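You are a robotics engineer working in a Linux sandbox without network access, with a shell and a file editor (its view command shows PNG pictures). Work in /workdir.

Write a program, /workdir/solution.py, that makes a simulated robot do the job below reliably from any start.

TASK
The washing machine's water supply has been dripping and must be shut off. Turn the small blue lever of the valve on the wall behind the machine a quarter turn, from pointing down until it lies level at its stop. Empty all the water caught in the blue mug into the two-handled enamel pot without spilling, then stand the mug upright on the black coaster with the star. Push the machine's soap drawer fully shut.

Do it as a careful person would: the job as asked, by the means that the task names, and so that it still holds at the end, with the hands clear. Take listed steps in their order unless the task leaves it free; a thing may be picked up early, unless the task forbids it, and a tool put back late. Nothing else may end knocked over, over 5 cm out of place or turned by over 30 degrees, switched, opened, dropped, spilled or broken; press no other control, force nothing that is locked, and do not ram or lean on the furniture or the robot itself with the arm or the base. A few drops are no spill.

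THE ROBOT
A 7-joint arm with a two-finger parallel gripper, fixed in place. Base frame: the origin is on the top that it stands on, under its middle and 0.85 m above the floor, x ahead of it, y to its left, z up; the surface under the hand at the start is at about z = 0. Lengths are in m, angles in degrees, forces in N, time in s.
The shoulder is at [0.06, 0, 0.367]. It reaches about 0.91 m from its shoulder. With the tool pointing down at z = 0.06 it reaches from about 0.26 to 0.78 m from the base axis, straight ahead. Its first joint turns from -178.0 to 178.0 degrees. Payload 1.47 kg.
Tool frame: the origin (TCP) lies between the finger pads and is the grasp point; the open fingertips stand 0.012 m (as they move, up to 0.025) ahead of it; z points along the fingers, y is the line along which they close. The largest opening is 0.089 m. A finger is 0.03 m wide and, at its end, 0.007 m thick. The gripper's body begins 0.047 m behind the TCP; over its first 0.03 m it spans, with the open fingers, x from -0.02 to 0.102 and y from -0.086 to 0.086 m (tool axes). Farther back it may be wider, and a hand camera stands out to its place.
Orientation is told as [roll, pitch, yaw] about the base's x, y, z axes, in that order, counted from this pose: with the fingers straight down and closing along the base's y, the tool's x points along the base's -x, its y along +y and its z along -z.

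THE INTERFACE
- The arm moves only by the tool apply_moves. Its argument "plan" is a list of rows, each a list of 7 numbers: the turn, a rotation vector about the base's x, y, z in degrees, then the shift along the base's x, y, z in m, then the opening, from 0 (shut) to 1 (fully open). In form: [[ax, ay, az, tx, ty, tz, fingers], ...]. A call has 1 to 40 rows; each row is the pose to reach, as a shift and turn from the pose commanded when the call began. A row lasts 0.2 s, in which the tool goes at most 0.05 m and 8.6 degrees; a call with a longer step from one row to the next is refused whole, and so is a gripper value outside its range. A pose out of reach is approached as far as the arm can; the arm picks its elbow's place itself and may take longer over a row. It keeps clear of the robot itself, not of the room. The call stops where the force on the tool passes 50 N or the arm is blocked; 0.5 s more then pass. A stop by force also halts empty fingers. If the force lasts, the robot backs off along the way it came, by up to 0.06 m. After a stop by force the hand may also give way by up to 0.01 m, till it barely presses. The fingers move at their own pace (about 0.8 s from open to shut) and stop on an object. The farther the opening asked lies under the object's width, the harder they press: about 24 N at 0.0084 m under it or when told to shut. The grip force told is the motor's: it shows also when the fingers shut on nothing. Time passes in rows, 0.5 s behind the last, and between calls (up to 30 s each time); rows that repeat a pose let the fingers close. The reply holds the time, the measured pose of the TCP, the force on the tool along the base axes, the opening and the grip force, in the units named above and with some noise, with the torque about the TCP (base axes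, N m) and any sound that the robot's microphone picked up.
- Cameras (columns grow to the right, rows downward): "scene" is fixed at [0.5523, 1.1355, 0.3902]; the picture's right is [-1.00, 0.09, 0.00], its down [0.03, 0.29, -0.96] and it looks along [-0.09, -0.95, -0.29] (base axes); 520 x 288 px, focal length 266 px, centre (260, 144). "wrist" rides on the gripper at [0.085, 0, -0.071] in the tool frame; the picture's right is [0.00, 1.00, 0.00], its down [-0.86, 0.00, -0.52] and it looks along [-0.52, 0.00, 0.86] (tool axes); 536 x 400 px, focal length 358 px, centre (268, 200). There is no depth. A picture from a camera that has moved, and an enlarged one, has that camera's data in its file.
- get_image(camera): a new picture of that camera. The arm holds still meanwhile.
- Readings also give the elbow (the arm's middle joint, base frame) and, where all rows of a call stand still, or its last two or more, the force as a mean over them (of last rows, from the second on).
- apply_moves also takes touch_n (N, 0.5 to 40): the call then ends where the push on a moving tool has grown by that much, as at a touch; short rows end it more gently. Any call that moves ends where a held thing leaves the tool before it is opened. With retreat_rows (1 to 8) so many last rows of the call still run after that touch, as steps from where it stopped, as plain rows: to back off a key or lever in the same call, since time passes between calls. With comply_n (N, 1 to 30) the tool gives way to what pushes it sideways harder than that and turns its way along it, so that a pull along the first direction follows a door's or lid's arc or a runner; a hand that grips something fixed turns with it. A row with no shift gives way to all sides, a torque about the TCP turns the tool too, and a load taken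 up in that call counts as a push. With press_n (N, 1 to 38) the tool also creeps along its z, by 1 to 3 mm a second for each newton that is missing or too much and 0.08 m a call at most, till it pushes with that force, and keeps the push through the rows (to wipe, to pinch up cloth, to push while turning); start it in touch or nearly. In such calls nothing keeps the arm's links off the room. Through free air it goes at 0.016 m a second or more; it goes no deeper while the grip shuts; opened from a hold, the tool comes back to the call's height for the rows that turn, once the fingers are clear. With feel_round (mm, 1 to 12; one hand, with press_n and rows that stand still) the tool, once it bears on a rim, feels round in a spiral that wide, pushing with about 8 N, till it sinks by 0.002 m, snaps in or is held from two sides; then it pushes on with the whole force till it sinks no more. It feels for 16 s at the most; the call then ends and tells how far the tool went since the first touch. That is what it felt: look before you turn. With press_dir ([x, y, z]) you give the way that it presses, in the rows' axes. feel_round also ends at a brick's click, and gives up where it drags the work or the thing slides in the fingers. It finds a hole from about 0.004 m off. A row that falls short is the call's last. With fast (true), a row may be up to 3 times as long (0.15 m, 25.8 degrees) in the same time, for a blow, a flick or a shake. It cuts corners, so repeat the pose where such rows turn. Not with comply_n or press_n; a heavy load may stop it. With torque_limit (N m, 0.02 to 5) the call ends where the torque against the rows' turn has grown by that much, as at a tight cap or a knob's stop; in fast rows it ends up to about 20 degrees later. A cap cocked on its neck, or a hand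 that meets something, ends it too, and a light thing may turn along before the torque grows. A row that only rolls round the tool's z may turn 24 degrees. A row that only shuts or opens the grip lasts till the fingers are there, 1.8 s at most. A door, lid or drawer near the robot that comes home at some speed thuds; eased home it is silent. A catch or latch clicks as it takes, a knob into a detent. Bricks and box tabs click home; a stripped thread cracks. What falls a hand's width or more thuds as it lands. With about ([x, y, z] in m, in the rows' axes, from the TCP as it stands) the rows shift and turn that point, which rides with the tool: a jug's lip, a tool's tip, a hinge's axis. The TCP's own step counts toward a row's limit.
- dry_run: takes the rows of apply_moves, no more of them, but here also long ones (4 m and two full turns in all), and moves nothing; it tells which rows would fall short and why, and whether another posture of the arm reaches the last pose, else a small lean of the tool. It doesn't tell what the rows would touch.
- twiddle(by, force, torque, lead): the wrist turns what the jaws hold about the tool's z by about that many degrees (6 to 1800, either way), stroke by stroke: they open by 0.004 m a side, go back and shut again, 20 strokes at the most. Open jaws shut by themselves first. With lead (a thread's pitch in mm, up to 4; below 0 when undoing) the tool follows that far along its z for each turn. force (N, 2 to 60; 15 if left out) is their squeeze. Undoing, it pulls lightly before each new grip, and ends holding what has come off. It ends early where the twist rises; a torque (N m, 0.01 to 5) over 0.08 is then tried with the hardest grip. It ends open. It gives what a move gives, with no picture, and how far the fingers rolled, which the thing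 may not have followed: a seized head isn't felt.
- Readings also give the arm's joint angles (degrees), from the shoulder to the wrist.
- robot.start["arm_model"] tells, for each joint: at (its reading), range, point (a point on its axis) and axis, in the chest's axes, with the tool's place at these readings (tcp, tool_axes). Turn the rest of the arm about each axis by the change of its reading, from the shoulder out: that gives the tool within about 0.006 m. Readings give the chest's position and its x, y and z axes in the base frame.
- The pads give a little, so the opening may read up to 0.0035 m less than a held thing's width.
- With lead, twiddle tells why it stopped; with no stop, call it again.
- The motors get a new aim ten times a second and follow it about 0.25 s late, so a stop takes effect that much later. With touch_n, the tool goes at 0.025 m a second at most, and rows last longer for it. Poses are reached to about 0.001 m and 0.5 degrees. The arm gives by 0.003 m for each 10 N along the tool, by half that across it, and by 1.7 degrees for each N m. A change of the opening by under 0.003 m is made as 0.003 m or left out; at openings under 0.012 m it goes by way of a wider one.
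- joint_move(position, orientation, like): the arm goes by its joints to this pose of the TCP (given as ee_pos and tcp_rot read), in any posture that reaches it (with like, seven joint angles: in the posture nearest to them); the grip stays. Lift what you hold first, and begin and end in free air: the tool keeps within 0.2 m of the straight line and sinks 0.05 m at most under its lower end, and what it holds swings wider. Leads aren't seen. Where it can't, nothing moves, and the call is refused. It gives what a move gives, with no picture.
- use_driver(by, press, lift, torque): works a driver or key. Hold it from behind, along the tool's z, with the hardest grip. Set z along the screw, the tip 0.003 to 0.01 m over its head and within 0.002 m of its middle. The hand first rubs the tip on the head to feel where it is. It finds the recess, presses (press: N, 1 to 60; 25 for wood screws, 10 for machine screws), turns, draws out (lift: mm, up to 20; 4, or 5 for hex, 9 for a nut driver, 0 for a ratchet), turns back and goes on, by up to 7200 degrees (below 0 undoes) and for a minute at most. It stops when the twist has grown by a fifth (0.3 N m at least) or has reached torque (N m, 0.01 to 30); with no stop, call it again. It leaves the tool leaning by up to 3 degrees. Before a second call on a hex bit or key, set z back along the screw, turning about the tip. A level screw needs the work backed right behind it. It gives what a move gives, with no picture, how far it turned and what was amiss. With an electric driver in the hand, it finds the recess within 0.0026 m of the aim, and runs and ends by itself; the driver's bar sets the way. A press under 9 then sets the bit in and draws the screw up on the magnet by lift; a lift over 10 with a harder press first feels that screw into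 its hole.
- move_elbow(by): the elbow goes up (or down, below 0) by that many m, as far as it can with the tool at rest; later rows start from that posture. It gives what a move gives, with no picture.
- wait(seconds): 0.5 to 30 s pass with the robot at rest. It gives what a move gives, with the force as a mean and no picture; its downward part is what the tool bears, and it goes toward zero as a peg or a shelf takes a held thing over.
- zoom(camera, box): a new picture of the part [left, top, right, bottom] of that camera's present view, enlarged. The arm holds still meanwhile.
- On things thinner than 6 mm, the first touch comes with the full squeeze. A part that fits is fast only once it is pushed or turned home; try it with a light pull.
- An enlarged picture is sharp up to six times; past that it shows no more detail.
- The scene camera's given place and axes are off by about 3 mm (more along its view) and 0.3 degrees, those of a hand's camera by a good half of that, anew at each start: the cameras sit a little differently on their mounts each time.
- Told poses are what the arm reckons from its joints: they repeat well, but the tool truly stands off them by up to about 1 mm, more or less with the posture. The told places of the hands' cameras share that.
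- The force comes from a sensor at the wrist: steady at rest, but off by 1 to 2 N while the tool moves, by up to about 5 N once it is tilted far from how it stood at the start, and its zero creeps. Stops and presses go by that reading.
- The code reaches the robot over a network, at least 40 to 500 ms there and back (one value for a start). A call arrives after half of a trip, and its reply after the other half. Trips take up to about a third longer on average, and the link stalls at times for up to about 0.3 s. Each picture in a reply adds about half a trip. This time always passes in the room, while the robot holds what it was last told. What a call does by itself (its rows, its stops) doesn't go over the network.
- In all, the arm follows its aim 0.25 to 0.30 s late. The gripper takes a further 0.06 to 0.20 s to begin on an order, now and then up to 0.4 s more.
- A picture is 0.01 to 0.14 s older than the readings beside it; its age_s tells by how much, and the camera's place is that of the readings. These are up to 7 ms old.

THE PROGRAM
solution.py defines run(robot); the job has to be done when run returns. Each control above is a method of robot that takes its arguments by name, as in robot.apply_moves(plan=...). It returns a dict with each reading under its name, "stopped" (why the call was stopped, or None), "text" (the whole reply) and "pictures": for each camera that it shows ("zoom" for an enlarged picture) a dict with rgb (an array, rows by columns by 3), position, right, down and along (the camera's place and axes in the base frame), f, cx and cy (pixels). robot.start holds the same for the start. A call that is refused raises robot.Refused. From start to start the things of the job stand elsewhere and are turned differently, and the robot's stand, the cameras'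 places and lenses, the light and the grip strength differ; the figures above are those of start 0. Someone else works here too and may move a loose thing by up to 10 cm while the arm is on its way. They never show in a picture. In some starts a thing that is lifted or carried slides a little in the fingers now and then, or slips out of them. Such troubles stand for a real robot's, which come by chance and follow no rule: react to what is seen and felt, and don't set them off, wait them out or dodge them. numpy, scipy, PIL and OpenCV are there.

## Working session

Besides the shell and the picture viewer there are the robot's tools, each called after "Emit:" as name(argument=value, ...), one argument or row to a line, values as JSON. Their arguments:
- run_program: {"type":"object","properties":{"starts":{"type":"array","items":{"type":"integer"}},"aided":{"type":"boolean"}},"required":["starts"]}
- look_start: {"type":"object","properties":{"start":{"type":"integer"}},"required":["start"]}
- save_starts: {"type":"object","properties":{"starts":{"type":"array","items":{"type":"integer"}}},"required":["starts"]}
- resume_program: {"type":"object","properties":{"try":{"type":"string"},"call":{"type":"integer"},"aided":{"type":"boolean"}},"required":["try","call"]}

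Start 0 reads:
clock: 0.0
ee_pos: [0.3699, 0.2774, 0.3934]
tcp_rot: [0.0, 0.1, 0.1]
wrist_force: [0.0, 0.0, 0.0]
wrist_torque: [0.0, 0.0, 0.0]
opening: 0.0888
finger_force: 0.1
joint angles: [35.4, -12.1, 5.8, 118.8, 1.3, 73.4, -139.4]
elbow: [0.0481, -0.0018, 0.6639]
chest position: [-0.0, -0.0001, 0.367]
chest axes: [[1.0, 0.0004, 0.0], [-0.0004, 1.0, 0.0], [0.0, 0.0, 1.0]]
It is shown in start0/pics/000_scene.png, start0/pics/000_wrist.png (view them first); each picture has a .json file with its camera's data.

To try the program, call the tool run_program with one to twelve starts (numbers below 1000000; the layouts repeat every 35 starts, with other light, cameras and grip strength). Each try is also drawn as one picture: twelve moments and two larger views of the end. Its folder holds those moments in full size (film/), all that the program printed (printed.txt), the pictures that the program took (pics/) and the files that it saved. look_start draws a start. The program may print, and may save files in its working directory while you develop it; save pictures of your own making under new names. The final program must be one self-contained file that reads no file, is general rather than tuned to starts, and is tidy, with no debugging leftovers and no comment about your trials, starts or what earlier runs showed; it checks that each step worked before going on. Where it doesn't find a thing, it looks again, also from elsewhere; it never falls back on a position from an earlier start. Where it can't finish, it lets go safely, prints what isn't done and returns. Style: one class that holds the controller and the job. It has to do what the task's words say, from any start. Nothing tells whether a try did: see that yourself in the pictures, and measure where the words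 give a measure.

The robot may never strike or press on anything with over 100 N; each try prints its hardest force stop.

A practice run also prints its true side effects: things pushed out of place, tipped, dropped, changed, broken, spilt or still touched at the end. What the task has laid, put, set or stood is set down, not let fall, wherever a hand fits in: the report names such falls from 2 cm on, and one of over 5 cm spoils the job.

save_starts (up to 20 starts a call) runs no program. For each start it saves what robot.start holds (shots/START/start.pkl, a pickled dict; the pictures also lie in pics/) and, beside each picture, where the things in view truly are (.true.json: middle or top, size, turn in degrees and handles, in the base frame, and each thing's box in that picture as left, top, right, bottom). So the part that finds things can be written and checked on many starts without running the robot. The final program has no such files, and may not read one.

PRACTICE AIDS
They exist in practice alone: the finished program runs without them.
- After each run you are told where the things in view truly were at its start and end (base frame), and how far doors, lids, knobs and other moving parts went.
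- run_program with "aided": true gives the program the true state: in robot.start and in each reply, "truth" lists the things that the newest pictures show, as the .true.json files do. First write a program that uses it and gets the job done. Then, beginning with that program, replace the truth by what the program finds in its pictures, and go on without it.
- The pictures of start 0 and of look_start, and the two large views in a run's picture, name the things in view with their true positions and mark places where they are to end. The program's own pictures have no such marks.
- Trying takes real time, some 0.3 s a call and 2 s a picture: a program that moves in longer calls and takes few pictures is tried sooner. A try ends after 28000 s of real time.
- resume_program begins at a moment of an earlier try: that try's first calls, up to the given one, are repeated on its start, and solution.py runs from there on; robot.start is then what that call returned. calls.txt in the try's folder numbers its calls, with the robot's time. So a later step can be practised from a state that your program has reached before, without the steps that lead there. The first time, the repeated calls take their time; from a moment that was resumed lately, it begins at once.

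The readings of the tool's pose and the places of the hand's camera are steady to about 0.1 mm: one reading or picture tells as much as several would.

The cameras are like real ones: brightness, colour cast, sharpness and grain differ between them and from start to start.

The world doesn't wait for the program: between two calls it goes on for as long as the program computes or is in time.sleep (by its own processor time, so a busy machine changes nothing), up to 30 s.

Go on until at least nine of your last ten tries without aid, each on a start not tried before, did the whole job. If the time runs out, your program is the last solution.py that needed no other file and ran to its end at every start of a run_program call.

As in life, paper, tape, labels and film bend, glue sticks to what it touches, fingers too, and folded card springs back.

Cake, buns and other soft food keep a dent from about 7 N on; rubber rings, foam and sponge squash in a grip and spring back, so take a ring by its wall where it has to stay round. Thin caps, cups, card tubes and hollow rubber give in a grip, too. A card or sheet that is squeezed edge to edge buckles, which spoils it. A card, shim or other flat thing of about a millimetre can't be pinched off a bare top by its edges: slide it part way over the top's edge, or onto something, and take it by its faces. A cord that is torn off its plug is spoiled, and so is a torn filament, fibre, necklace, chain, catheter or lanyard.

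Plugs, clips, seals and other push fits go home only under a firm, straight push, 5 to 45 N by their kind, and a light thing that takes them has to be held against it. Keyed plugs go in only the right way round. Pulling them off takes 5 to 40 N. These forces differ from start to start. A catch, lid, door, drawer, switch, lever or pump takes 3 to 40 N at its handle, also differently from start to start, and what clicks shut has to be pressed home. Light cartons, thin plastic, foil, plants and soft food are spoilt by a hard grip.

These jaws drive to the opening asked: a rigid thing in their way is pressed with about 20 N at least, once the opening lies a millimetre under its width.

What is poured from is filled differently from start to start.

```bash
cd /workdir; ls -laR . | head -50; cat start0/pics/*.json; nproc; free -g; python3 -c "import numpy, scipy, cv2, PIL; print(numpy.__version__, scipy.__version__, cv2.__version__, PIL.__version__)"; python3 --version
```

```text
.:
total 16
drwxr-xr-x  4 agent agent 4096 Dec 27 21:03 .
drwxr-xr-x 22 root  root  4096 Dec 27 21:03 ..
drwxr-xr-x  2 agent agent 4096 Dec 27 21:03 pics
drwxr-xr-x  3 agent agent 4096 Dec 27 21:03 start0

./pics:
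total 8
drwxr-xr-x 2 agent agent 4096 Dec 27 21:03 .
drwxr-xr-x 4 agent agent 4096 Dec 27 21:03 ..

./start0:
total 12
drwxr-xr-x 3 agent agent 4096 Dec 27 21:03 .
drwxr-xr-x 4 agent agent 4096 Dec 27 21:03 ..
drwxr-xr-x 2 agent agent 4096 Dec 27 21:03 pics

./start0/pics:
total 504
drwxr-xr-x 2 agent agent   4096 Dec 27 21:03 .
drwxr-xr-x 3 agent agent   4096 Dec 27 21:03 ..
-rw-r--r-- 1 agent agent    198 Jan  1  1970 000_scene.json
-rw-r--r-- 1 agent agent 208699 Jan  1  1970 000_scene.png
-rw-r--r-- 1 agent agent    191 Jan  1  1970 000_wrist.json
-rw-r--r-- 1 agent agent 289280 Jan  1  1970 000_wrist.png
{"position": [0.5523, 1.1355, 0.3902], "right": [-0.9958, 0.0913, 0.0], "down": [0.0264, 0.2877, -0.9574], "along": [-0.0874, -0.9534, -0.2889], "f": 266.3, "cx": 260.0, "cy": 144.0, "age_s": 0.039}{"position": [0.2841, 0.2777, 0.4643], "right": [-0.0026, 1.0, -0.0004], "down": [0.856, 0.0025, 0.517], "along": [0.517, 0.001, -0.856], "f": 358.5, "cx": 268.0, "cy": 200.0, "age_s": 0.052}2
               total        used        free      shared  buff/cache   available
Mem:               3           0           3           0           0           3
Swap:              0           0           0
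2.3.5 1.16.1 4.12.0 12.3.0
Python 3.13.15
```

View /workdir/start0/pics/000_scene.png

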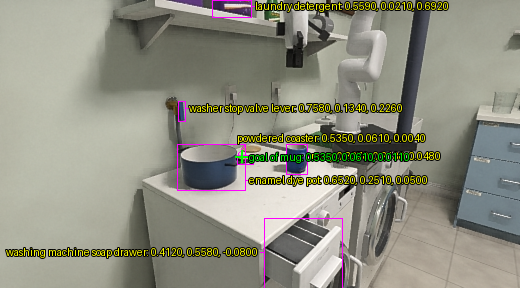

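View /workdir/start0/pics/000_wrist.png

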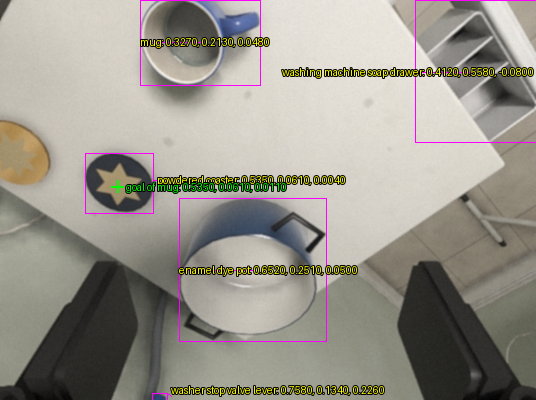

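Emit:
save_starts(
  starts=[0,1,2,3,4,5,6,7,8,9,10,11,12,13,14,15,16,17,18,19],
)

```text
shots/0: start.pkl, pics/000_scene.true.json, pics/000_wrist.true.json
shots/1: start.pkl, pics/000_scene.true.json, pics/000_wrist.true.json
shots/2: start.pkl, pics/000_scene.true.json, pics/000_wrist.true.json
shots/3: start.pkl, pics/000_scene.true.json, pics/000_wrist.true.json
shots/4: start.pkl, pics/000_scene.true.json, pics/000_wrist.true.json
shots/5: start.pkl, pics/000_scene.true.json, pics/000_wrist.true.json
shots/6: start.pkl, pics/000_scene.true.json, pics/000_wrist.true.json
shots/7: start.pkl, pics/000_scene.true.json, pics/000_wrist.true.json
shots/8: start.pkl, pics/000_scene.true.json, pics/000_wrist.true.json
shots/9: start.pkl, pics/000_scene.true.json, pics/000_wrist.true.json
shots/10: start.pkl, pics/000_scene.true.json, pics/000_wrist.true.json
shots/11: start.pkl, pics/000_scene.true.json, pics/000_wrist.true.json
shots/12: start.pkl, pics/000_scene.true.json, pics/000_wrist.true.json
shots/13: start.pkl, pics/000_scene.true.json, pics/000_wrist.true.json
shots/14: start.pkl, pics/000_scene.true.json, pics/000_wrist.true.json
shots/15: start.pkl, pics/000_scene.true.json, pics/000_wrist.true.json
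shots/16: start.pkl, pics/000_scene.true.json, pics/000_wrist.true.json
shots/17: start.pkl, pics/000_scene.true.json, pics/000_wrist.true.json
shots/18: start.pkl, pics/000_scene.true.json, pics/000_wrist.true.json
shots/19: start.pkl, pics/000_scene.true.json, pics/000_wrist.true.json
```

Emit:
look_start(
  start=1,
)

```text
clock: 0.0
ee_pos: [0.3219, -0.0538, 0.4557]
tcp_rot: [0.1, 0.1, 0.0]
wrist_force: [0.0, 0.0, 0.0]
wrist_torque: [0.0, 0.0, 0.0]
opening: 0.0888
finger_force: 0.1
joint angles: [-98.2, -70.6, 37.0, 125.6, 38.6, 114.9, 114.4]
elbow: [0.1291, 0.2552, 0.5042]
chest position: [0.0, 0.0001, 0.3669]
chest axes: [[1.0, 0.0, 0.0], [0.0, 1.0, 0.0], [0.0, 0.0, 1.0]]
pictures: runs/002_start1/pics/000_scene.png, runs/002_start1/pics/000_wrist.png
```

```bash
cd /workdir; cat shots/0/pics/000_scene.true.json; echo; cat shots/0/pics/000_wrist.true.json; echo; python3 -c "
import pickle
d=pickle.load(open('shots/0/start.pkl','rb'))
for k,v in d.items():
    if k=='pictures':
        for c,p in v.items():
            print(c,{a:(b if a!='rgb' else b.shape) for a,b in p.items()})
    else: print(k,':',v)
"
```

```text
{"time_s": 0.0, "things": [{"name": "washer stop valve lever", "centre": [0.758, 0.134, 0.226], "handles": [[0.757, 0.134, 0.21]], "moves": "turns", "axis": [0.71, -0.71, 0.0], "pivot": [0.758, 0.133, 0.25], "now": 0.0, "shut_open": [0.0, 90.0], "box": [178, 101, 185, 121]}, {"name": "mug", "centre": [0.327, 0.213, 0.048], "size": [0.116, 0.078, 0.095], "yaw": 104.0, "tilt": 0, "foot_top_z": [0.0, 0.095], "handles": [[0.314, 0.265, 0.056]], "box": [286, 144, 307, 174]}, {"name": "enamel dye pot", "centre": [0.652, 0.251, 0.05], "size": [0.272, 0.189, 0.1], "yaw": -38.0, "tilt": 0, "foot_top_z": [0.0, 0.1], "box": [177, 144, 245, 190]}, {"name":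 "powdered coaster", "centre": [0.535, 0.061, 0.004], "size": [0.096, 0.096, 0.008], "yaw": -45.0, "tilt": 0, "foot_top_z": [0.0, 0.008], "box": [237, 155, 253, 164]}, {"name": "washing machine soap drawer", "centre": [0.412, 0.558, -0.08], "handles": [[0.341, 0.635, -0.099]], "moves": "slides", "axis": [-0.71, 0.71, 0.0], "now": 0.1, "shut_open": [0.0, 0.2], "box": [264, 218, 342, 288]}, {"name": "laundry detergent", "centre": [0.559, 0.021, 0.692], "size": [0.165, 0.092, 0.283], "yaw": -135.0, "tilt": 0, "foot_top_z": [0.55, 0.833], "handles": [[0.511, -0.026, 0.713]], "box": [212, 0, 251, 17]}]}
{"time_s": 0.0, "things": [{"name": "washer stop valve lever", "centre": [0.758, 0.134, 0.226], "handles": [[0.757, 0.134, 0.21]], "moves": "turns", "axis": [0.71, -0.71, 0.0], "pivot": [0.758, 0.133, 0.25], "now": 0.0, "shut_open": [0.0, 90.0], "box": [152, 393, 167, 400]}, {"name": "mug", "centre": [0.327, 0.213, 0.048], "size": [0.116, 0.078, 0.095], "yaw": 104.0, "tilt": 0, "foot_top_z": [0.0, 0.095], "handles": [[0.314, 0.265, 0.056]], "box": [140, 0, 260, 85]}, {"name": "enamel dye pot", "centre": [0.652, 0.251, 0.05], "size": [0.272, 0.189, 0.1], "yaw": -38.0, "tilt": 0, "foot_top_z": [0.0, 0.1], "box": [179, 198, 326, 341]}, {"name": "powdered coaster", "centre": [0.535, 0.061, 0.004], "size": [0.096, 0.096, 0.008], "yaw": -45.0, "tilt": 0, "foot_top_z": [0.0, 0.008], "box": [85, 153, 153, 213]}, {"name": "washing machine soap drawer", "centre": [0.412, 0.558, -0.08], "handles": [[0.341, 0.635, -0.099]], "moves": "slides", "axis": [-0.71, 0.71, 0.0], "now": 0.1, "shut_open": [0.0, 0.2], "box": [415, 0, 536, 142]}, {"name": "laundry detergent", "centre": [0.559, 0.021, 0.692], "size": [0.165, 0.092, 0.283], "yaw": -135.0, "tilt": 0, "foot_top_z": [0.55, 0.833], "handles":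 [[0.511, -0.026, 0.713]]}]}
stopped : None
text : clock: 0.0
ee_pos: [0.3699, 0.2774, 0.3934]
tcp_rot: [0.0, 0.1, 0.1]
wrist_force: [0.0, 0.0, 0.0]
wrist_torque: [0.0, 0.0, 0.0]
opening: 0.0888
finger_force: 0.1
joint angles: [35.4, -12.1, 5.8, 118.8, 1.3, 73.4, -139.4]
elbow: [0.0481, -0.0018, 0.6639]
chest position: [-0.0, -0.0001, 0.367]
chest axes: [[1.0, 0.0004, 0.0], [-0.0004, 1.0, 0.0], [0.0, 0.0, 1.0]]
clock : 0.0
ee_pos : [0.3699, 0.2774, 0.3934]
tcp_rot : [0.0, 0.1, 0.1]
wrist_force : [0.0, 0.0, 0.0]
wrist_torque : [0.0, 0.0, 0.0]
opening : 0.0888
finger_force : 0.1
joint angles : [35.4, -12.1, 5.8, 118.8, 1.3, 73.4, -139.4]
elbow : [0.0481, -0.0018, 0.6639]
chest position : [-0.0, -0.0001, 0.367]
chest axes : [[1.0, 0.0004, 0.0], [-0.0004, 1.0, 0.0], [0.0, 0.0, 1.0]]
scene {'position': array([0.5523, 1.1355, 0.3902]), 'right': array([-0.9958,  0.0913,  0.    ]), 'down': array([ 0.0264,  0.2877, -0.9574]), 'along': array([-0.0874, -0.9534, -0.2889]), 'f': 266.3, 'cx': 260.0, 'cy': 144.0, 'age_s': 0.039, 'rgb': (288, 520, 3)}
wrist {'position': array([0.2841, 0.2777, 0.4643]), 'right': array([-2.6e-03,  1.0e+00, -4.0e-04]), 'down': array([0.856 , 0.0025, 0.517 ]), 'along': array([ 0.517,  0.001, -0.856]), 'f': 358.5, 'cx': 268.0, 'cy': 200.0, 'age_s': 0.052, 'rgb': (400, 536, 3)}
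arm_model : {'at': [35.4, -12.14, 5.79, 118.75, 1.32, 73.43, -139.37], 'range': [[-175.0, 175.0], [-116.0, 118.0], [-175.0, 175.0], [-3.0, 181.0], [-175.0, 175.0], [-95.0, 178.0], [-175.0, 175.0]], 'point': [[0.06, 0.0, 0.0], [0.06, 0.0, 0.0], [0.0098, -0.0357, 0.2865], [0.0483, -0.0018, 0.2975], [0.3128, 0.2279, 0.2735], [0.3128, 0.2279, 0.2735], [0.3703, 0.2774, 0.1763]], 'axis': [[0.0, 0.0, 1.0], [-0.5792, 0.8152, 0.0], [-0.1715, -0.1219, 0.9776], [-0.6567, 0.7539, -0.0212], [0.7264, 0.6246, -0.2868], [-0.6518, 0.7584, 0.0009], [-0.0018, -0.0004, -1.0]], 'slides': [False, False, False, False, False, False, False], 'tcp': [0.37, 0.2774, 0.0265], 'tool_axes': [[-1.0, -0.0009, 0.0018], [-0.0009, 1.0, -0.0004], [-0.0018, -0.0004, -1.0]]}
```

View /workdir/runs/002_start1/pics/000_scene.png

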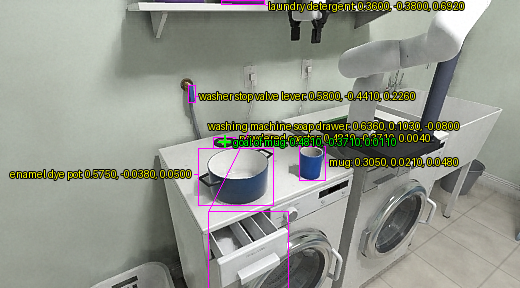

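View /workdir/runs/002_start1/pics/000_wrist.png

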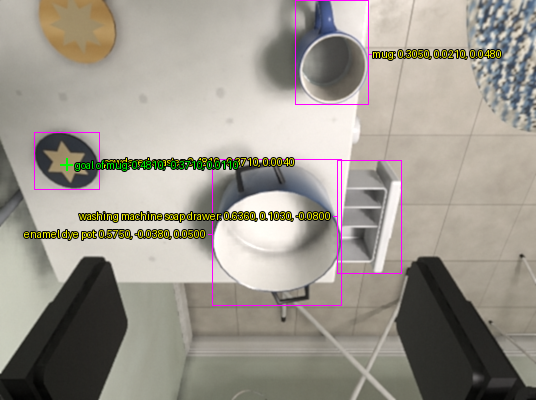

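Emit:
save_starts(
  starts=[20,21,22,23,24,25,26,27,28,29,30,31,32,33,34,35,36,37,38,39],
)

```text
shots/20: start.pkl, pics/000_scene.true.json, pics/000_wrist.true.json
shots/21: start.pkl, pics/000_scene.true.json, pics/000_wrist.true.json
shots/22: start.pkl, pics/000_scene.true.json, pics/000_wrist.true.json
shots/23: start.pkl, pics/000_scene.true.json, pics/000_wrist.true.json
shots/24: start.pkl, pics/000_scene.true.json, pics/000_wrist.true.json
shots/25: start.pkl, pics/000_scene.true.json, pics/000_wrist.true.json
shots/26: start.pkl, pics/000_scene.true.json, pics/000_wrist.true.json
shots/27: start.pkl, pics/000_scene.true.json, pics/000_wrist.true.json
shots/28: start.pkl, pics/000_scene.true.json, pics/000_wrist.true.json
shots/29: start.pkl, pics/000_scene.true.json, pics/000_wrist.true.json
shots/30: start.pkl, pics/000_scene.true.json, pics/000_wrist.true.json
shots/31: start.pkl, pics/000_scene.true.json, pics/000_wrist.true.json
shots/32: start.pkl, pics/000_scene.true.json, pics/000_wrist.true.json
shots/33: start.pkl, pics/000_scene.true.json, pics/000_wrist.true.json
shots/34: start.pkl, pics/000_scene.true.json, pics/000_wrist.true.json
shots/35: start.pkl, pics/000_scene.true.json, pics/000_wrist.true.json
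shots/36: start.pkl, pics/000_scene.true.json, pics/000_wrist.true.json
shots/37: start.pkl, pics/000_scene.true.json, pics/000_wrist.true.json
shots/38: start.pkl, pics/000_scene.true.json, pics/000_wrist.true.json
shots/39: start.pkl, pics/000_scene.true.json, pics/000_wrist.true.json
```

```bash
cd /workdir; mkdir -p dev; cat > dev/tab.py <<'E'
import pickle, json, glob, numpy as np, sys
for s in range(40):
    d=pickle.load(open(f'shots/{s}/start.pkl','rb'))
    T={}
    for c in ('scene','wrist'):
        for t in json.load(open(f'shots/{s}/pics/000_{c}.true.json'))['things']:
            T.setdefault(t['name'],t)
    print(s,'ee',d['ee_pos'],d['tcp_rot'],'J',d['joint angles'],'cam',d['pictures']['scene']['position'], d['pictures']['scene']['f'],d['pictures']['wrist']['f'],d['pictures']['scene']['rgb'].shape,d['pictures']['wrist']['rgb'].shape)
    for n,t in T.items():
        print('    ',n,{k:v for k,v in t.items() if k not in('name','box','moves','shut_open','tilt')})
E
python3 dev/tab.py | head -170
```

```text
0 ee [0.3699, 0.2774, 0.3934] [0.0, 0.1, 0.1] J [35.4, -12.1, 5.8, 118.8, 1.3, 73.4, -139.4] cam [0.5523 1.1355 0.3902] 266.3 358.5 (288, 520, 3) (400, 536, 3)
     washer stop valve lever {'centre': [0.758, 0.134, 0.226], 'handles': [[0.757, 0.134, 0.21]], 'axis': [0.71, -0.71, 0.0], 'pivot': [0.758, 0.133, 0.25], 'now': 0.0}
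     mug {'centre': [0.327, 0.213, 0.048], 'size': [0.116, 0.078, 0.095], 'yaw': 104.0, 'foot_top_z': [0.0, 0.095], 'handles': [[0.314, 0.265, 0.056]]}
     enamel dye pot {'centre': [0.652, 0.251, 0.05], 'size': [0.272, 0.189, 0.1], 'yaw': -38.0, 'foot_top_z': [0.0, 0.1]}
     powdered coaster {'centre': [0.535, 0.061, 0.004], 'size': [0.096, 0.096, 0.008], 'yaw': -45.0, 'foot_top_z': [0.0, 0.008]}
     washing machine soap drawer {'centre': [0.412, 0.558, -0.08], 'handles': [[0.341, 0.635, -0.099]], 'axis': [-0.71, 0.71, 0.0], 'now': 0.1}
     laundry detergent {'centre': [0.559, 0.021, 0.692], 'size': [0.165, 0.092, 0.283], 'yaw': -135.0, 'foot_top_z': [0.55, 0.833], 'handles': [[0.511, -0.026, 0.713]]}
1 ee [0.3219, -0.0538, 0.4557] [0.1, 0.1, 0.0] J [-98.2, -70.6, 37.0, 125.6, 38.6, 114.9, 114.4] cam [0.8868 0.6079 0.5271] 259.4 358.5 (288, 520, 3) (400, 536, 3)
     washer stop valve lever {'centre': [0.58, -0.441, 0.226], 'handles': [[0.58, -0.441, 0.21]], 'axis': [0.0, -1.0, 0.0], 'pivot': [0.58, -0.442, 0.25], 'now': 0.0}
     mug {'centre': [0.305, 0.021, 0.048], 'size': [0.116, 0.078, 0.095], 'yaw': -169.0, 'foot_top_z': [0.0, 0.095], 'handles': [[0.253, 0.011, 0.056]]}
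     enamel dye pot {'centre': [0.575, -0.038, 0.05], 'size': [0.272, 0.189, 0.1], 'yaw': -167.0, 'foot_top_z': [0.0, 0.1]}
     powdered coaster {'centre': [0.481, -0.371, 0.004], 'size': [0.096, 0.096, 0.008], 'yaw': 25.0, 'foot_top_z': [0.0, 0.008]}
     washing machine soap drawer {'centre': [0.636, 0.103, -0.08], 'handles': [[0.64, 0.208, -0.099]], 'axis': [0.0, 1.0, 0.0], 'now': 0.1}
     laundry detergent {'centre': [0.36, -0.38, 0.692], 'size': [0.165, 0.092, 0.283], 'yaw': -180.0, 'foot_top_z': [0.55, 0.833], 'handles': [[0.293, -0.38, 0.713]]}
2 ee [0.3627, 0.1468, 0.4234] [-0.1, 0.0, 0.1] J [68.6, -34.1, -31.6, 126.6, -17.3, 83.7, -136.5] cam [-0.084   0.9515  0.4841] 264.6 358.5 (288, 520, 3) (400, 536, 3)
     washer stop valve lever {'centre': [0.722, 0.098, 0.226], 'handles': [[0.722, 0.099, 0.21]], 'axis': [0.71, -0.71, 0.0], 'pivot': [0.723, 0.098, 0.25], 'now': 0.0}
     mug {'centre': [0.311, 0.35, 0.048], 'size': [0.116, 0.078, 0.095], 'yaw': -55.0, 'foot_top_z': [0.0, 0.095], 'handles': [[0.341, 0.306, 0.056]]}
     enamel dye pot {'centre': [0.681, 0.195, 0.05], 'size': [0.272, 0.189, 0.1], 'yaw': -47.0, 'foot_top_z': [0.0, 0.1]}
     powdered coaster {'centre': [0.348, 0.139, 0.004], 'size': [0.096, 0.096, 0.008], 'yaw': 129.0, 'foot_top_z': [0.0, 0.008]}
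     washing machine soap drawer {'centre': [0.376, 0.522, -0.08], 'handles': [[0.305, 0.6, -0.099]], 'axis': [-0.71, 0.71, 0.0], 'now': 0.1}
     laundry detergent {'centre': [0.523, -0.014, 0.692], 'size': [0.165, 0.092, 0.283], 'yaw': -135.0, 'foot_top_z': [0.55, 0.833], 'handles': [[0.476, -0.061, 0.713]]}
     washing machine plug {'centre': [0.531, -0.149, 0.243], 'size': [0.026, 0.046, 0.026], 'yaw': -135.0, 'foot_top_z': [0.22, 0.266]}
     small spray bottle {'centre': [0.354, -0.184, 0.662], 'size': [0.099, 0.052, 0.225], 'yaw': -135.0, 'foot_top_z': [0.55, 0.775]}
3 ee [0.3649, 0.1532, 0.4631] [-0.1, 0.1, 0.0] J [65.8, -30.7, -28.2, 118.9, -14.0, 88.8, -138.6] cam [0.8001 1.0245 0.407 ] 288.5 358.5 (288, 520, 3) (400, 536, 3)
     washer stop valve lever {'centre': [0.722, 0.098, 0.226], 'handles': [[0.722, 0.099, 0.21]], 'axis': [0.71, -0.71, 0.0], 'pivot': [0.723, 0.098, 0.25], 'now': 0.0}
     mug {'centre': [0.23, 0.185, 0.048], 'size': [0.116, 0.078, 0.095], 'yaw': -110.0, 'foot_top_z': [0.0, 0.095], 'handles': [[0.212, 0.135, 0.056]]}
     enamel dye pot {'centre': [0.475, 0.301, 0.05], 'size': [0.272, 0.189, 0.1], 'yaw': -73.0, 'foot_top_z': [0.0, 0.1]}
     powdered coaster {'centre': [0.61, 0.064, 0.004], 'size': [0.096, 0.096, 0.008], 'yaw': 172.0, 'foot_top_z': [0.0, 0.008]}
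     washing machine soap drawer {'centre': [0.376, 0.522, -0.08], 'handles': [[0.305, 0.6, -0.099]], 'axis': [-0.71, 0.71, 0.0], 'now': 0.1}
     laundry detergent {'centre': [0.523, -0.014, 0.692], 'size': [0.165, 0.092, 0.283], 'yaw': -135.0, 'foot_top_z': [0.55, 0.833], 'handles': [[0.476, -0.061, 0.713]]}
     small spray bottle {'centre': [0.354, -0.184, 0.662], 'size': [0.099, 0.052, 0.225], 'yaw': -135.0, 'foot_top_z': [0.55, 0.775]}
     washing machine plug {'centre': [0.531, -0.149, 0.243], 'size': [0.026, 0.046, 0.026], 'yaw': -135.0, 'foot_top_z': [0.22, 0.266]}
4 ee [0.3746, 0.1134, 0.4002] [0.0, 0.0, 0.0] J [70.6, -38.2, -37.9, 130.4, -22.6, 82.2, -137.6] cam [1.142  0.36   0.4077] 259.7 358.5 (288, 520, 3) (400, 536, 3)
     washer stop valve lever {'centre': [0.58, -0.442, 0.226], 'handles': [[0.58, -0.441, 0.21]], 'axis': [0.0, -1.0, 0.0], 'pivot': [0.58, -0.442, 0.25], 'now': 0.0}
     mug {'centre': [0.362, -0.075, 0.048], 'size': [0.116, 0.078, 0.095], 'yaw': -153.0, 'foot_top_z': [0.0, 0.095], 'handles': [[0.314, -0.1, 0.056]]}
     enamel dye pot {'centre': [0.508, -0.335, 0.05], 'size': [0.272, 0.189, 0.1], 'yaw': -16.0, 'foot_top_z': [0.0, 0.1]}
     powdered coaster {'centre': [0.203, -0.217, 0.004], 'size': [0.096, 0.096, 0.008], 'yaw': 10.0, 'foot_top_z': [0.0, 0.008]}
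     washing machine soap drawer {'centre': [0.636, 0.103, -0.08], 'handles': [[0.64, 0.208, -0.099]], 'axis': [0.0, 1.0, 0.0], 'now': 0.1}
5 ee [0.234, 0.339, 0.4397] [0.1, 0.0, 0.1] J [54.1, -19.1, 7.2, 117.6, 2.4, 81.4, -119.5] cam [0.3072 1.0949 0.4921] 259.9 358.5 (288, 520, 3) (400, 536, 3)
     washer stop valve lever {'centre': [0.722, 0.098, 0.226], 'handles': [[0.722, 0.098, 0.21]], 'axis': [0.71, -0.71, 0.0], 'pivot': [0.723, 0.098, 0.25], 'now': 0.0}
     mug {'centre': [0.242, 0.197, 0.048], 'size': [0.116, 0.078, 0.095], 'yaw': 128.0, 'foot_top_z': [0.0, 0.095], 'handles': [[0.21, 0.239, 0.056]]}
     enamel dye pot {'centre': [0.524, 0.398, 0.05], 'size': [0.272, 0.189, 0.1], 'yaw': 117.0, 'foot_top_z': [0.0, 0.1]}
     powdered coaster {'centre': [0.555, 0.062, 0.004], 'size': [0.096, 0.096, 0.008], 'yaw': 154.0, 'foot_top_z': [0.0, 0.008]}
     washing machine soap drawer {'centre': [0.377, 0.522, -0.08], 'handles': [[0.305, 0.6, -0.099]], 'axis': [-0.71, 0.71, 0.0], 'now': 0.1}
6 ee [0.3679, 0.1242, 0.454] [0.0, 0.0, 0.0] J [73.6, -37.4, -35.4, 121.5, -20.6, 90.4, -136.0] cam [ 1.345 -0.026  0.443] 309.1 358.5 (288, 520, 3) (400, 536, 3)
     washer stop valve lever {'centre': [0.58, -0.442, 0.226], 'handles': [[0.58, -0.441, 0.21]], 'axis': [0.0, -1.0, 0.0], 'pivot': [0.58, -0.442, 0.25], 'now': 0.0}
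     mug {'centre': [0.388, 0.01, 0.048], 'size': [0.116, 0.078, 0.095], 'yaw': -174.0, 'foot_top_z': [0.0, 0.095], 'handles': [[0.335, 0.004, 0.056]]}
     enamel dye pot {'centre': [0.606, -0.053, 0.05], 'size': [0.272, 0.189, 0.1], 'yaw': 70.0, 'foot_top_z': [0.0, 0.1]}
     powdered coaster {'centre': [0.498, -0.313, 0.004], 'size': [0.096, 0.096, 0.008], 'yaw': 66.0, 'foot_top_z': [0.0, 0.008]}
     washing machine soap drawer {'centre': [0.636, 0.103, -0.08], 'handles': [[0.64, 0.208, -0.099]], 'axis': [0.0, 1.0, 0.0], 'now': 0.1}
7 ee [0.3986, 0.2908, 0.4782] [0.0, 0.0, 0.1] J [35.0, -5.4, 5.2, 98.1, 0.5, 87.3, -139.8] cam [0.9491 0.9489 0.3982] 299.0 358.5 (288, 520, 3) (400, 536, 3)
     washer stop valve lever {'centre': [0.722, 0.098, 0.226], 'handles': [[0.722, 0.099, 0.21]], 'axis': [0.71, -0.71, 0.0], 'pivot': [0.723, 0.098, 0.25], 'now': 0.0}
     mug {'centre': [0.243, 0.194, 0.048], 'size': [0.116, 0.078, 0.095], 'yaw': -91.0, 'foot_top_z': [0.0, 0.095], 'handles': [[0.241, 0.141, 0.056]]}
     enamel dye pot {'centre': [0.513, 0.359, 0.05], 'size': [0.272, 0.189, 0.1], 'yaw': -56.0, 'foot_top_z': [0.0, 0.1]}
     powdered coaster {'centre': [0.617, 0.116, 0.004], 'size': [0.096, 0.096, 0.008], 'yaw': 85.0, 'foot_top_z': [0.0, 0.008]}
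     washing machine soap drawer {'centre': [0.376, 0.522, -0.08], 'handles': [[0.305, 0.6, -0.099]], 'axis': [-0.71, 0.71, 0.0], 'now': 0.1}
     laundry detergent {'centre': [0.523, -0.014, 0.692], 'size': [0.165, 0.092, 0.283], 'yaw': -135.0, 'foot_top_z': [0.55, 0.833], 'handles': [[0.476, -0.061, 0.713]]}
8 ee [0.3085, 0.4357, 0.4554] [0.0, -0.1, 0.1] J [54.1, 5.0, 6.6, 90.0, -0.6, 85.0, -119.4] cam [0.0988 1.1104 0.4114] 259.7 358.5 (288, 520, 3) (400, 536, 3)
     washer stop valve lever {'centre': [0.687, 0.134, 0.226], 'handles': [[0.687, 0.134, 0.21]], 'axis': [0.71, -0.71, 0.0], 'pivot': [0.687, 0.133, 0.25], 'now': 0.0}
     mug {'centre': [0.355, 0.215, 0.048], 'size': [0.116, 0.078, 0.095], 'yaw': -13.0, 'foot_top_z': [0.0, 0.095], 'handles': [[0.407, 0.203, 0.056]]}
     enamel dye pot {'centre': [0.513, 0.391, 0.05], 'size': [0.272, 0.189, 0.1], 'yaw': 37.0, 'foot_top_z': [0.0, 0.1]}
     powdered coaster {'centre': [0.491, 0.101, 0.004], 'size': [0.096, 0.096, 0.008], 'yaw': 144.0, 'foot_top_z': [0.0, 0.008]}
     washing machine soap drawer {'centre': [0.341, 0.558, -0.08], 'handles': [[0.27, 0.635, -0.099]], 'axis': [-0.71, 0.71, 0.0], 'now': 0.1}
9 ee [0.3635, 0.1243, 0.452] [0.0, 0.1, 0.1] J [63.0, -34.4, -28.7, 122.8, -15.7, 88.3, -140.9] cam [0.0278 1.0213 0.5006] 265.4 358.5 (288, 520, 3) (400, 536, 3)
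     washer stop valve lever {'centre': [0.722, 0.098, 0.226], 'handles': [[0.722, 0.099, 0.21]], 'axis': [0.71, -0.71, 0.0], 'pivot': [0.723, 0.098, 0.25], 'now': 0.0}
     mug {'centre': [0.29, 0.208, 0.048], 'size': [0.116, 0.078, 0.095], 'yaw': 114.0, 'foot_top_z': [0.0, 0.095], 'handles': [[0.269, 0.257, 0.056]]}
     enamel dye pot {'centre': [0.633, 0.227, 0.05], 'size': [0.272, 0.189, 0.1], 'yaw': -169.0, 'foot_top_z': [0.0, 0.1]}
     powdered coaster {'centre': [0.53, -0.001, 0.004], 'size': [0.096, 0.096, 0.008], 'yaw': -127.0, 'foot_top_z': [0.0, 0.008]}
     washing machine soap drawer {'centre': [0.376, 0.522, -0.08], 'handles': [[0.305, 0.6, -0.099]], 'axis': [-0.71, 0.71, 0.0], 'now': 0.1}
     laundry detergent {'centre': [0.523, -0.014, 0.692], 'size': [0.165, 0.092, 0.283], 'yaw': -135.0, 'foot_top_z': [0.55, 0.833], 'handles': [[0.476, -0.061, 0.713]]}
     small spray bottle {'centre': [0.354, -0.184, 0.662], 'size': [0.099, 0.052, 0.225], 'yaw': -135.0, 'foot_top_z': [0.55, 0.775]}
     washing machine plug {'centre': [0.531, -0.149, 0.243], 'size': [0.026, 0.046, 0.026], 'yaw': -135.0, 'foot_top_z': [0.22, 0.266]}
10 ee [0.3921, 0.2619, 0.4159] [0.0, 0.0, 0.0] J [39.1, -11.0, -0.8, 114.0, -0.2, 76.9, -141.6] cam [0.2867 1.0782 0.5191] 260.4 358.5 (288, 520, 3) (400, 536, 3)
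     washer stop valve lever {'centre': [0.722, 0.098, 0.226], 'handles': [[0.722, 0.099, 0.21]], 'axis': [0.71, -0.71, 0.0], 'pivot': [0.723, 0.098, 0.25], 'now': 0.0}
     mug {'centre': [0.215, 0.253, 0.048], 'size': [0.116, 0.078, 0.095], 'yaw': -15.0, 'foot_top_z': [0.0, 0.095], 'handles': [[0.267, 0.239, 0.056]]}
     enamel dye pot {'centre': [0.392, 0.373, 0.05], 'size': [0.272, 0.189, 0.1], 'yaw': -128.0, 'foot_top_z': [0.0, 0.1]}
     powdered coaster {'centre': [0.611, 0.197, 0.004], 'size': [0.096, 0.096, 0.008], 'yaw': -8.0, 'foot_top_z': [0.0, 0.008]}
     washing machine soap drawer {'centre': [0.376, 0.522, -0.08], 'handles': [[0.305, 0.6, -0.099]], 'axis': [-0.71, 0.71, 0.0], 'now': 0.1}
     laundry detergent {'centre': [0.523, -0.014, 0.692], 'size': [0.165, 0.092, 0.283], 'yaw': -135.0, 'foot_top_z': [0.55, 0.833], 'handles': [[0.476, -0.061, 0.713]]}
11 ee [0.3275, 0.0013, 0.4564] [0.0, -0.1, -0.1] J [46.9, -48.8, -27.1, 129.1, -20.2, 95.8, -153.8] cam [ 0.9916 -0.9996  0.4707] 318.6 358.5 (288, 520, 3) (400, 536, 3)
     washer stop valve lever {'centre': [0.133, -0.758, 0.226], 'handles': [[0.134, -0.757, 0.21]], 'axis': [-0.71, -0.71, 0.0], 'pivot': [0.133, -0.758, 0.25], 'now': 0.0}
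     mug {'centre': [0.165, -0.234, 0.048], 'size': [0.116, 0.078, 0.095], 'yaw': 99.0, 'foot_top_z': [0.0, 0.095], 'handles': [[0.156, -0.181, 0.056]]}
     enamel dye pot {'centre': [0.436, -0.521, 0.05], 'size': [0.272, 0.189, 0.1], 'yaw': -150.0, 'foot_top_z': [0.0, 0.1]}
     powdered coaster {'centre': [0.152, -0.689, 0.004], 'size': [0.096, 0.096, 0.008], 'yaw': -99.0, 'foot_top_z': [0.0, 0.008]}
     washing machine soap drawer {'centre': [0.557, -0.412, -0.08], 'handles': [[0.635, -0.341, -0.099]], 'axis': [0.71, 0.71, 0.0], 'now': 0.1}
12 ee [0.3424, -0.19, 0.4096] [0.0, 0.0, 0.0] J [-41.4, -27.3, 5.9, 129.1, 2.8, 78.1, 143.3] cam [1.4071 0.1267 0.4793] 300.1 358.5 (288, 520, 3) (400, 536, 3)
     washer stop valve lever {'centre': [0.68, -0.441, 0.226], 'handles': [[0.68, -0.441, 0.21]], 'axis': [0.0, -1.0, 0.0], 'pivot': [0.68, -0.442, 0.25], 'now': 0.0}
     mug {'centre': [0.348, 0.023, 0.048], 'size': [0.116, 0.078, 0.095], 'yaw': -91.0, 'foot_top_z': [0.0, 0.095], 'handles': [[0.347, -0.031, 0.056]]}
     enamel dye pot {'centre': [0.742, -0.11, 0.05], 'size': [0.272, 0.189, 0.1], 'yaw': -178.0, 'foot_top_z': [0.0, 0.1]}
     powdered coaster {'centre': [0.699, -0.426, 0.004], 'size': [0.096, 0.096, 0.008], 'yaw': -9.0, 'foot_top_z': [0.0, 0.008]}
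     washing machine soap drawer {'centre': [0.736, 0.103, -0.08], 'handles': [[0.74, 0.208, -0.099]], 'axis': [0.0, 1.0, 0.0], 'now': 0.1}
     small spray bottle {'centre': [0.22, -0.38, 0.662], 'size': [0.099, 0.052, 0.225], 'yaw': -180.0, 'foot_top_z': [0.55, 0.775]}
     laundry detergent {'centre': [0.46, -0.38, 0.692], 'size': [0.165, 0.092, 0.283], 'yaw': -180.0, 'foot_top_z': [0.55, 0.833], 'handles': [[0.393, -0.38, 0.713]]}
     washing machine plug {'centre': [0.37, -0.481, 0.243], 'size': [0.026, 0.046, 0.026], 'yaw': 180.0, 'foot_top_z': [0.22, 0.266]}
13 ee [0.3427, 0.2886, 0.4774] [0.0, 0.0, 0.1] J [37.0, -13.8, 7.2, 106.5, 1.7, 87.1, -136.1] cam [-0.3326  0.5281  0.4667] 297.3 358.5 (288, 520, 3) (400, 536, 3)
     washer stop valve lever {'centre': [0.722, 0.098, 0.226], 'handles': [[0.722, 0.099, 0.21]], 'axis': [0.71, -0.71, 0.0], 'pivot': [0.723, 0.098, 0.25], 'now': 0.0}
     mug {'centre': [0.42, 0.183, 0.048], 'size': [0.116, 0.078, 0.095], 'yaw': 53.0, 'foot_top_z': [0.0, 0.095], 'handles': [[0.452, 0.225, 0.056]]}
     enamel dye pot {'centre': [0.549, 0.38, 0.05], 'size': [0.272, 0.189, 0.1], 'yaw': -45.0, 'foot_top_z': [0.0, 0.1]}
     powdered coaster {'centre': [0.667, 0.17, 0.004], 'size': [0.096, 0.096, 0.008], 'yaw': -68.0, 'foot_top_z': [0.0, 0.008]}
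     washing machine soap drawer {'centre': [0.376, 0.522, -0.08], 'handles': [[0.305, 0.6, -0.099]], 'axis': [-0.71, 0.71, 0.0], 'now': 0.1}
     laundry detergent {'centre': [0.523, -0.014, 0.692], 'size': [0.165, 0.092, 0.283], 'yaw': -135.0, 'foot_top_z': [0.55, 0.833], 'handles': [[0.476, -0.061, 0.713]]}
14 ee [0.423, -0.2017, 0.437] [0.1, 0.1, 0.0] J [-52.8, -13.2, 20.8, 111.8, 4.7, 80.7, 146.7] cam [1.0706 0.557  0.4314] 258.9 358.5 (288, 520, 3) (400, 536, 3)
     washer stop valve lever {'centre': [0.63, -0.442, 0.226], 'handles': [[0.63, -0.441, 0.21]], 'axis': [0.0, -1.0, 0.0], 'pivot': [0.63, -0.442, 0.25], 'now': 0.0}
     mug {'centre': [0.329, -0.175, 0.048], 'size': [0.116, 0.078, 0.095], 'yaw': 28.0, 'foot_top_z': [0.0, 0.095], 'handles': [[0.376, -0.15, 0.056]]}
     enamel dye pot {'centre': [0.693, -0.072, 0.05], 'size': [0.272, 0.189, 0.1], 'yaw': 112.0, 'foot_top_z': [0.0, 0.1]}
     powdered coaster {'centre': [0.484, -0.315, 0.004], 'size': [0.096, 0.096, 0.008], 'yaw': 171.0, 'foot_top_z': [0.0, 0.008]}
     washing machine soap drawer {'centre': [0.686, 0.103, -0.08], 'handles': [[0.69, 0.208, -0.099]], 'axis': [0.0, 1.0, 0.0], 'now': 0.1}
     laundry detergent {'centre': [0.41, -0.38, 0.692], 'size': [0.165, 0.092, 0.283], 'yaw': 180.0, 'foot_top_z': [0.55, 0.833], 'handles': [[0.343, -0.38, 0.713]]}
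     washing machine plug {'centre': [0.32, -0.481, 0.243], 'size': [0.026, 0.046, 0.026], 'yaw': 180.0, 'foot_top_z': [0.22, 0.266]}
     small spray bottle {'centre': [0.17, -0.38, 0.662], 'size': [0.099, 0.052, 0.225], 'yaw': 180.0, 'foot_top_z': [0.55, 0.775]}
15 ee [0.1195, 0.4244, 0.3901] [0.0, -0.1, -0.1] J [76.0, -9.8, 5.6, 117.0, 0.9, 72.7, -98.7] cam [0.6728 1.0925 0.4542] 273.0 358.5 (288, 520, 3) (400, 536, 3)
     washer stop valve lever {'centre': [0.758, 0.133, 0.226], 'handles': [[0.757, 0.134, 0.21]], 'axis': [0.71, -0.71, 0.0], 'pivot': [0.758, 0.133, 0.25], 'now': 0.0}
     mug {'centre': [0.235, 0.182, 0.048], 'size': [0.116, 0.078, 0.095], 'yaw': -93.0, 'foot_top_z': [0.0, 0.095], 'handles': [[0.233, 0.128, 0.056]]}
     enamel dye pot {'centre': [0.479, 0.337, 0.05], 'size': [0.272, 0.189, 0.1], 'yaw': -120.0, 'foot_top_z': [0.0, 0.1]}
     powdered coaster {'centre': [0.65, 0.142, 0.004], 'size': [0.096, 0.096, 0.008], 'yaw': 47.0, 'foot_top_z': [0.0, 0.008]}
     washing machine soap drawer {'centre': [0.412, 0.557, -0.08], 'handles': [[0.341, 0.635, -0.099]], 'axis': [-0.71, 0.71, 0.0], 'now': 0.1}
16 ee [0.1823, 0.3623, 0.4213] [0.0, 0.0, 0.0] J [64.9, -18.9, 5.4, 120.4, 1.8, 78.4, -110.3] cam [0.943  0.9161 0.4981] 309.6 358.5 (288, 520, 3) (400, 536, 3)
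     washer stop valve lever {'centre': [0.722, 0.098, 0.226], 'handles': [[0.722, 0.098, 0.21]], 'axis': [0.71, -0.71, 0.0], 'pivot': [0.723, 0.098, 0.25], 'now': 0.0}
     mug {'centre': [0.356, 0.03, 0.048], 'size': [0.116, 0.078, 0.095], 'yaw': 148.0, 'foot_top_z': [0.0, 0.095], 'handles': [[0.311, 0.059, 0.056]]}
     enamel dye pot {'centre': [0.491, 0.301, 0.05], 'size': [0.272, 0.189, 0.1], 'yaw': -97.0, 'foot_top_z': [0.0, 0.1]}
     powdered coaster {'centre': [0.631, 0.069, 0.004], 'size': [0.096, 0.096, 0.008], 'yaw': -90.0, 'foot_top_z': [0.0, 0.008]}
     washing machine soap drawer {'centre': [0.377, 0.522, -0.08], 'handles': [[0.305, 0.6, -0.099]], 'axis': [-0.71, 0.71, 0.0], 'now': 0.1}
17 ee [0.134, 0.3757, 0.473] [0.0, 0.0, 0.1] J [71.7, -17.9, 5.8, 111.0, 1.8, 86.8, -102.9] cam [-0.0137  0.9835  0.5331] 262.8 358.5 (288, 520, 3) (400, 536, 3)
     washer stop valve lever {'centre': [0.758, 0.134, 0.226], 'handles': [[0.757, 0.134, 0.21]], 'axis': [0.71, -0.71, 0.0], 'pivot': [0.758, 0.133, 0.25], 'now': 0.0}
     mug {'centre': [0.258, 0.148, 0.048], 'size': [0.116, 0.078, 0.095], 'yaw': 117.0, 'foot_top_z': [0.0, 0.095], 'handles': [[0.234, 0.196, 0.056]]}
     enamel dye pot {'centre': [0.574, 0.365, 0.05], 'size': [0.272, 0.189, 0.1], 'yaw': -138.0, 'foot_top_z': [0.0, 0.1]}
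     powdered coaster {'centre': [0.509, 0.096, 0.004], 'size': [0.096, 0.096, 0.008], 'yaw': 60.0, 'foot_top_z': [0.0, 0.008]}
     washing machine soap drawer {'centre': [0.412, 0.558, -0.08], 'handles': [[0.341, 0.635, -0.099]], 'axis': [-0.71, 0.71, 0.0], 'now': 0.1}
18 ee [0.1251, 0.5057, 0.3911] [0.0, 0.0, 0.0] J [75.3, 6.0, 7.8, 99.2, -0.8, 74.8, -96.8] cam [0.2873 1.0674 0.5255] 257.0 358.5 (288, 520, 3) (400, 536, 3)
     washer stop valve lever {'centre': [0.722, 0.098, 0.226], 'handles': [[0.722, 0.099, 0.21]], 'axis': [0.71, -0.71, 0.0], 'pivot': [0.723, 0.098, 0.25], 'now': 0.0}
     mug {'centre': [0.435, 0.251, 0.048], 'size': [0.116, 0.078, 0.095], 'yaw': 144.0, 'foot_top_z': [0.0, 0.095], 'handles': [[0.391, 0.282, 0.056]]}
     enamel dye pot {'centre': [0.544, 0.374, 0.05], 'size': [0.272, 0.189, 0.1], 'yaw': -45.0, 'foot_top_z': [0.0, 0.1]}
     powdered coaster {'centre': [0.327, 0.093, 0.004], 'size': [0.096, 0.096, 0.008], 'yaw': -18.0, 'foot_top_z': [0.0, 0.008]}
     washing machine soap drawer {'centre': [0.376, 0.522, -0.08], 'handles': [[0.305, 0.6, -0.099]], 'axis': [-0.71, 0.71, 0.0], 'now': 0.1}
19 ee [0.3177, 0.0367, 0.3503] [-0.1, 0.0, 0.1] J [53.3, -54.4, -32.9, 148.0, -26.5, 82.6, -143.6] cam [0.9685 0.95   0.4136] 292.5 358.5 (288, 520, 3) (400, 536, 3)
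     washer stop valve lever {'centre': [0.758, 0.133, 0.226], 'handles': [[0.757, 0.134, 0.21]], 'axis': [0.71, -0.71, 0.0], 'pivot': [0.758, 0.133, 0.25], 'now': 0.0}
     mug {'centre': [0.255, 0.302, 0.048], 'size': [0.116, 0.078, 0.095], 'yaw': -125.0, 'foot_top_z': [0.0, 0.095], 'handles': [[0.224, 0.258, 0.056]]}
     enamel dye pot {'centre': [0.439, 0.388, 0.05], 'size': [0.272, 0.189, 0.1], 'yaw': -47.0, 'foot_top_z': [0.0, 0.1]}
     powdered coaster {'centre': [0.58, 0.168, 0.004], 'size': [0.096, 0.096, 0.008], 'yaw': -82.0, 'foot_top_z': [0.0, 0.008]}
     washing machine soap drawer {'centre': [0.412, 0.557, -0.08], 'handles': [[0.341, 0.635, -0.099]], 'axis': [-0.71, 0.71, 0.0], 'now': 0.1}
     washing machine plug {'centre': [0.566, -0.114, 0.243], 'size': [0.026, 0.046, 0.026], 'yaw': -135.0, 'foot_top_z': [0.22, 0.266]}
     small spray bottle {'centre': [0.389, -0.148, 0.662], 'size': [0.099, 0.052, 0.225], 'yaw': -135.0, 'foot_top_z': [0.55, 0.775]}
     tumble dryer plug {'centre': [0.319, -0.361, 0.243], 'size': [0.026, 0.046, 0.026], 'yaw': -135.0, 'foot_top_z': [0.22, 0.266]}
     washing machine cord {'centre': [0.585, -0.099, 0.062], 'corners': [[0.608, -0.086, -0.052], [0.595, -0.071, -0.09], [0.565, -0.113, 0.175], [0.566, -0.114, 0.148]], 'top_z': 0.222}
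20 ee [0.306, -0.2442, 0.4611] [-0.1, 0.0, 0.1] J [-39.2, -25.2, -4.2, 119.1, -1.9, 85.9, 137.0] cam [ 1.0383 -0.0453  0.4374] 259.4 358.5 (288, 520, 3) (400, 536, 3)
     washer stop valve lever {'centre': [0.098, -0.722, 0.226], 'handles': [[0.098, -0.722, 0.21]], 'axis': [-0.71, -0.71, 0.0], 'pivot': [0.098, -0.723, 0.25], 'now': 0.0}
     mug {'centre': [0.014, -0.458, 0.048], 'size': [0.116, 0.078, 0.095], 'yaw': -166.0, 'foot_top_z': [0.0, 0.095], 'handles': [[-0.038, -0.471, 0.056]]}
     enamel dye pot {'centre': [0.247, -0.301, 0.05], 'size': [0.272, 0.189, 0.1], 'yaw': 47.0, 'foot_top_z': [0.0, 0.1]}
     powdered coaster {'centre': [0.084, -0.599, 0.004], 'size': [0.096, 0.096, 0.008], 'yaw': -95.0, 'foot_top_z': [0.0, 0.008]}
     washing machine soap drawer {'centre': [0.522, -0.377, -0.08], 'handles': [[0.6, -0.305, -0.099]], 'axis': [0.71, 0.71, 0.0], 'now': 0.1}
21 ee [0.4754, 0.2583, 0.4563] [0.0, 0.0, 0.0] J [21.3, 2.5, 10.9, 92.9, -0.5, 84.7, -147.7] cam [0.3363 1.1851 0.3779] 264.6 358.5 (288, 520, 3) (400, 536, 3)
     washer stop valve lever {'centre': [0.793, 0.169, 0.226], 'handles': [[0.793, 0.169, 0.21]], 'axis': [0.71, -0.71, 0.0], 'pivot': [0.793, 0.168, 0.25], 'now': 0.0}
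     mug {'centre': [0.297, 0.24, 0.048], 'size': [0.116, 0.078, 0.095], 'yaw': -151.0, 'foot_top_z': [0.0, 0.095], 'handles': [[0.25, 0.214, 0.056]]}
     enamel dye pot {'centre': [0.684, 0.351, 0.05], 'size': [0.272, 0.189, 0.1], 'yaw': 83.0, 'foot_top_z': [0.0, 0.1]}
     powdered coaster {'centre': [0.594, 0.078, 0.004], 'size': [0.096, 0.096, 0.008], 'yaw': -151.0, 'foot_top_z': [0.0, 0.008]}
     washing machine soap drawer {'centre': [0.447, 0.593, -0.08], 'handles': [[0.376, 0.67, -0.099]], 'axis': [-0.71, 0.71, 0.0], 'now': 0.1}
     laundry detergent {'centre': [0.594, 0.057, 0.692], 'size': [0.165, 0.092, 0.283], 'yaw': -135.0, 'foot_top_z': [0.55, 0.833], 'handles': [[0.547, 0.009, 0.713]]}
     washing machine plug {'centre': [0.601, -0.078, 0.243], 'size': [0.026, 0.046, 0.026], 'yaw': -135.0, 'foot_top_z': [0.22, 0.266]}
     small spray bottle {'centre': [0.424, -0.113, 0.662], 'size': [0.099, 0.052, 0.225], 'yaw': -135.0, 'foot_top_z': [0.55, 0.775]}
22 ee [0.4895, 0.2352, 0.456] [0.0, 0.0, 0.0] J [18.6, 2.5, 10.5, 92.8, -0.5, 84.7, -150.9] cam [0.4416 1.0634 0.5647] 264.9 358.5 (288, 520, 3) (400, 536, 3)
     washer stop valve lever {'centre': [0.722, 0.098, 0.226], 'handles': [[0.722, 0.098, 0.21]], 'axis': [0.71, -0.71, 0.0], 'pivot': [0.723, 0.098, 0.25], 'now': 0.0}
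     mug {'centre': [0.319, 0.076, 0.048], 'size': [0.116, 0.078, 0.095], 'yaw': -65.0, 'foot_top_z': [0.0, 0.095], 'handles': [[0.342, 0.028, 0.056]]}
     enamel dye pot {'centre': [0.564, 0.327, 0.05], 'size': [0.272, 0.189, 0.1], 'yaw': 46.0, 'foot_top_z': [0.0, 0.1]}
     powdered coaster {'centre': [0.521, 0.004, 0.004], 'size': [0.096, 0.096, 0.008], 'yaw': -33.0, 'foot_top_z': [0.0, 0.008]}
     washing machine soap drawer {'centre': [0.377, 0.522, -0.08], 'handles': [[0.305, 0.6, -0.099]], 'axis': [-0.71, 0.71, 0.0], 'now': 0.1}
     washing machine plug {'centre': [0.531, -0.149, 0.243], 'size': [0.026, 0.046, 0.026], 'yaw': -135.0, 'foot_top_z': [0.22, 0.266]}
23 ee [0.3777, -0.056, 0.4283] [0.1, 0.1, 0.0] J [-96.2, -64.6, 46.4, 123.9, 42.9, 106.3, 122.6] cam [ 1.0488 -0.8101  0.4643] 301.5 358.5 (288, 520, 3) (400, 536, 3)
     washer stop valve lever {'centre': [0.133, -0.687, 0.226], 'handles': [[0.134, -0.687, 0.21]], 'axis': [-0.71, -0.71, 0.0], 'pivot': [0.133, -0.688, 0.25], 'now': 0.0}
     mug {'centre': [0.222, -0.192, 0.048], 'size': [0.116, 0.078, 0.095], 'yaw': 43.0, 'foot_top_z': [0.0, 0.095], 'handles': [[0.261, -0.155, 0.055]]}
     enamel dye pot {'centre': [0.434, -0.429, 0.05], 'size': [0.272, 0.189, 0.1], 'yaw': -61.0, 'foot_top_z': [0.0, 0.1]}Traceback (most recent call last):
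  File "/workdir/dev/tab.py", line 10, in <module>
    print('    ',n,{k:v for k,v in t.items() if k not in('name','box','moves','shut_open','tilt')})
    ~~~~~^^^^^^^^^^^^^^^^^^^^^^^^^^^^^^^^^^^^^^^^^^^^^^^^^^^^^^^^^^^^^^^^^^^^^^^^^^^^^^^^^^^^^^^^^^
BrokenPipeError: [Errno 32] Broken pipe
```

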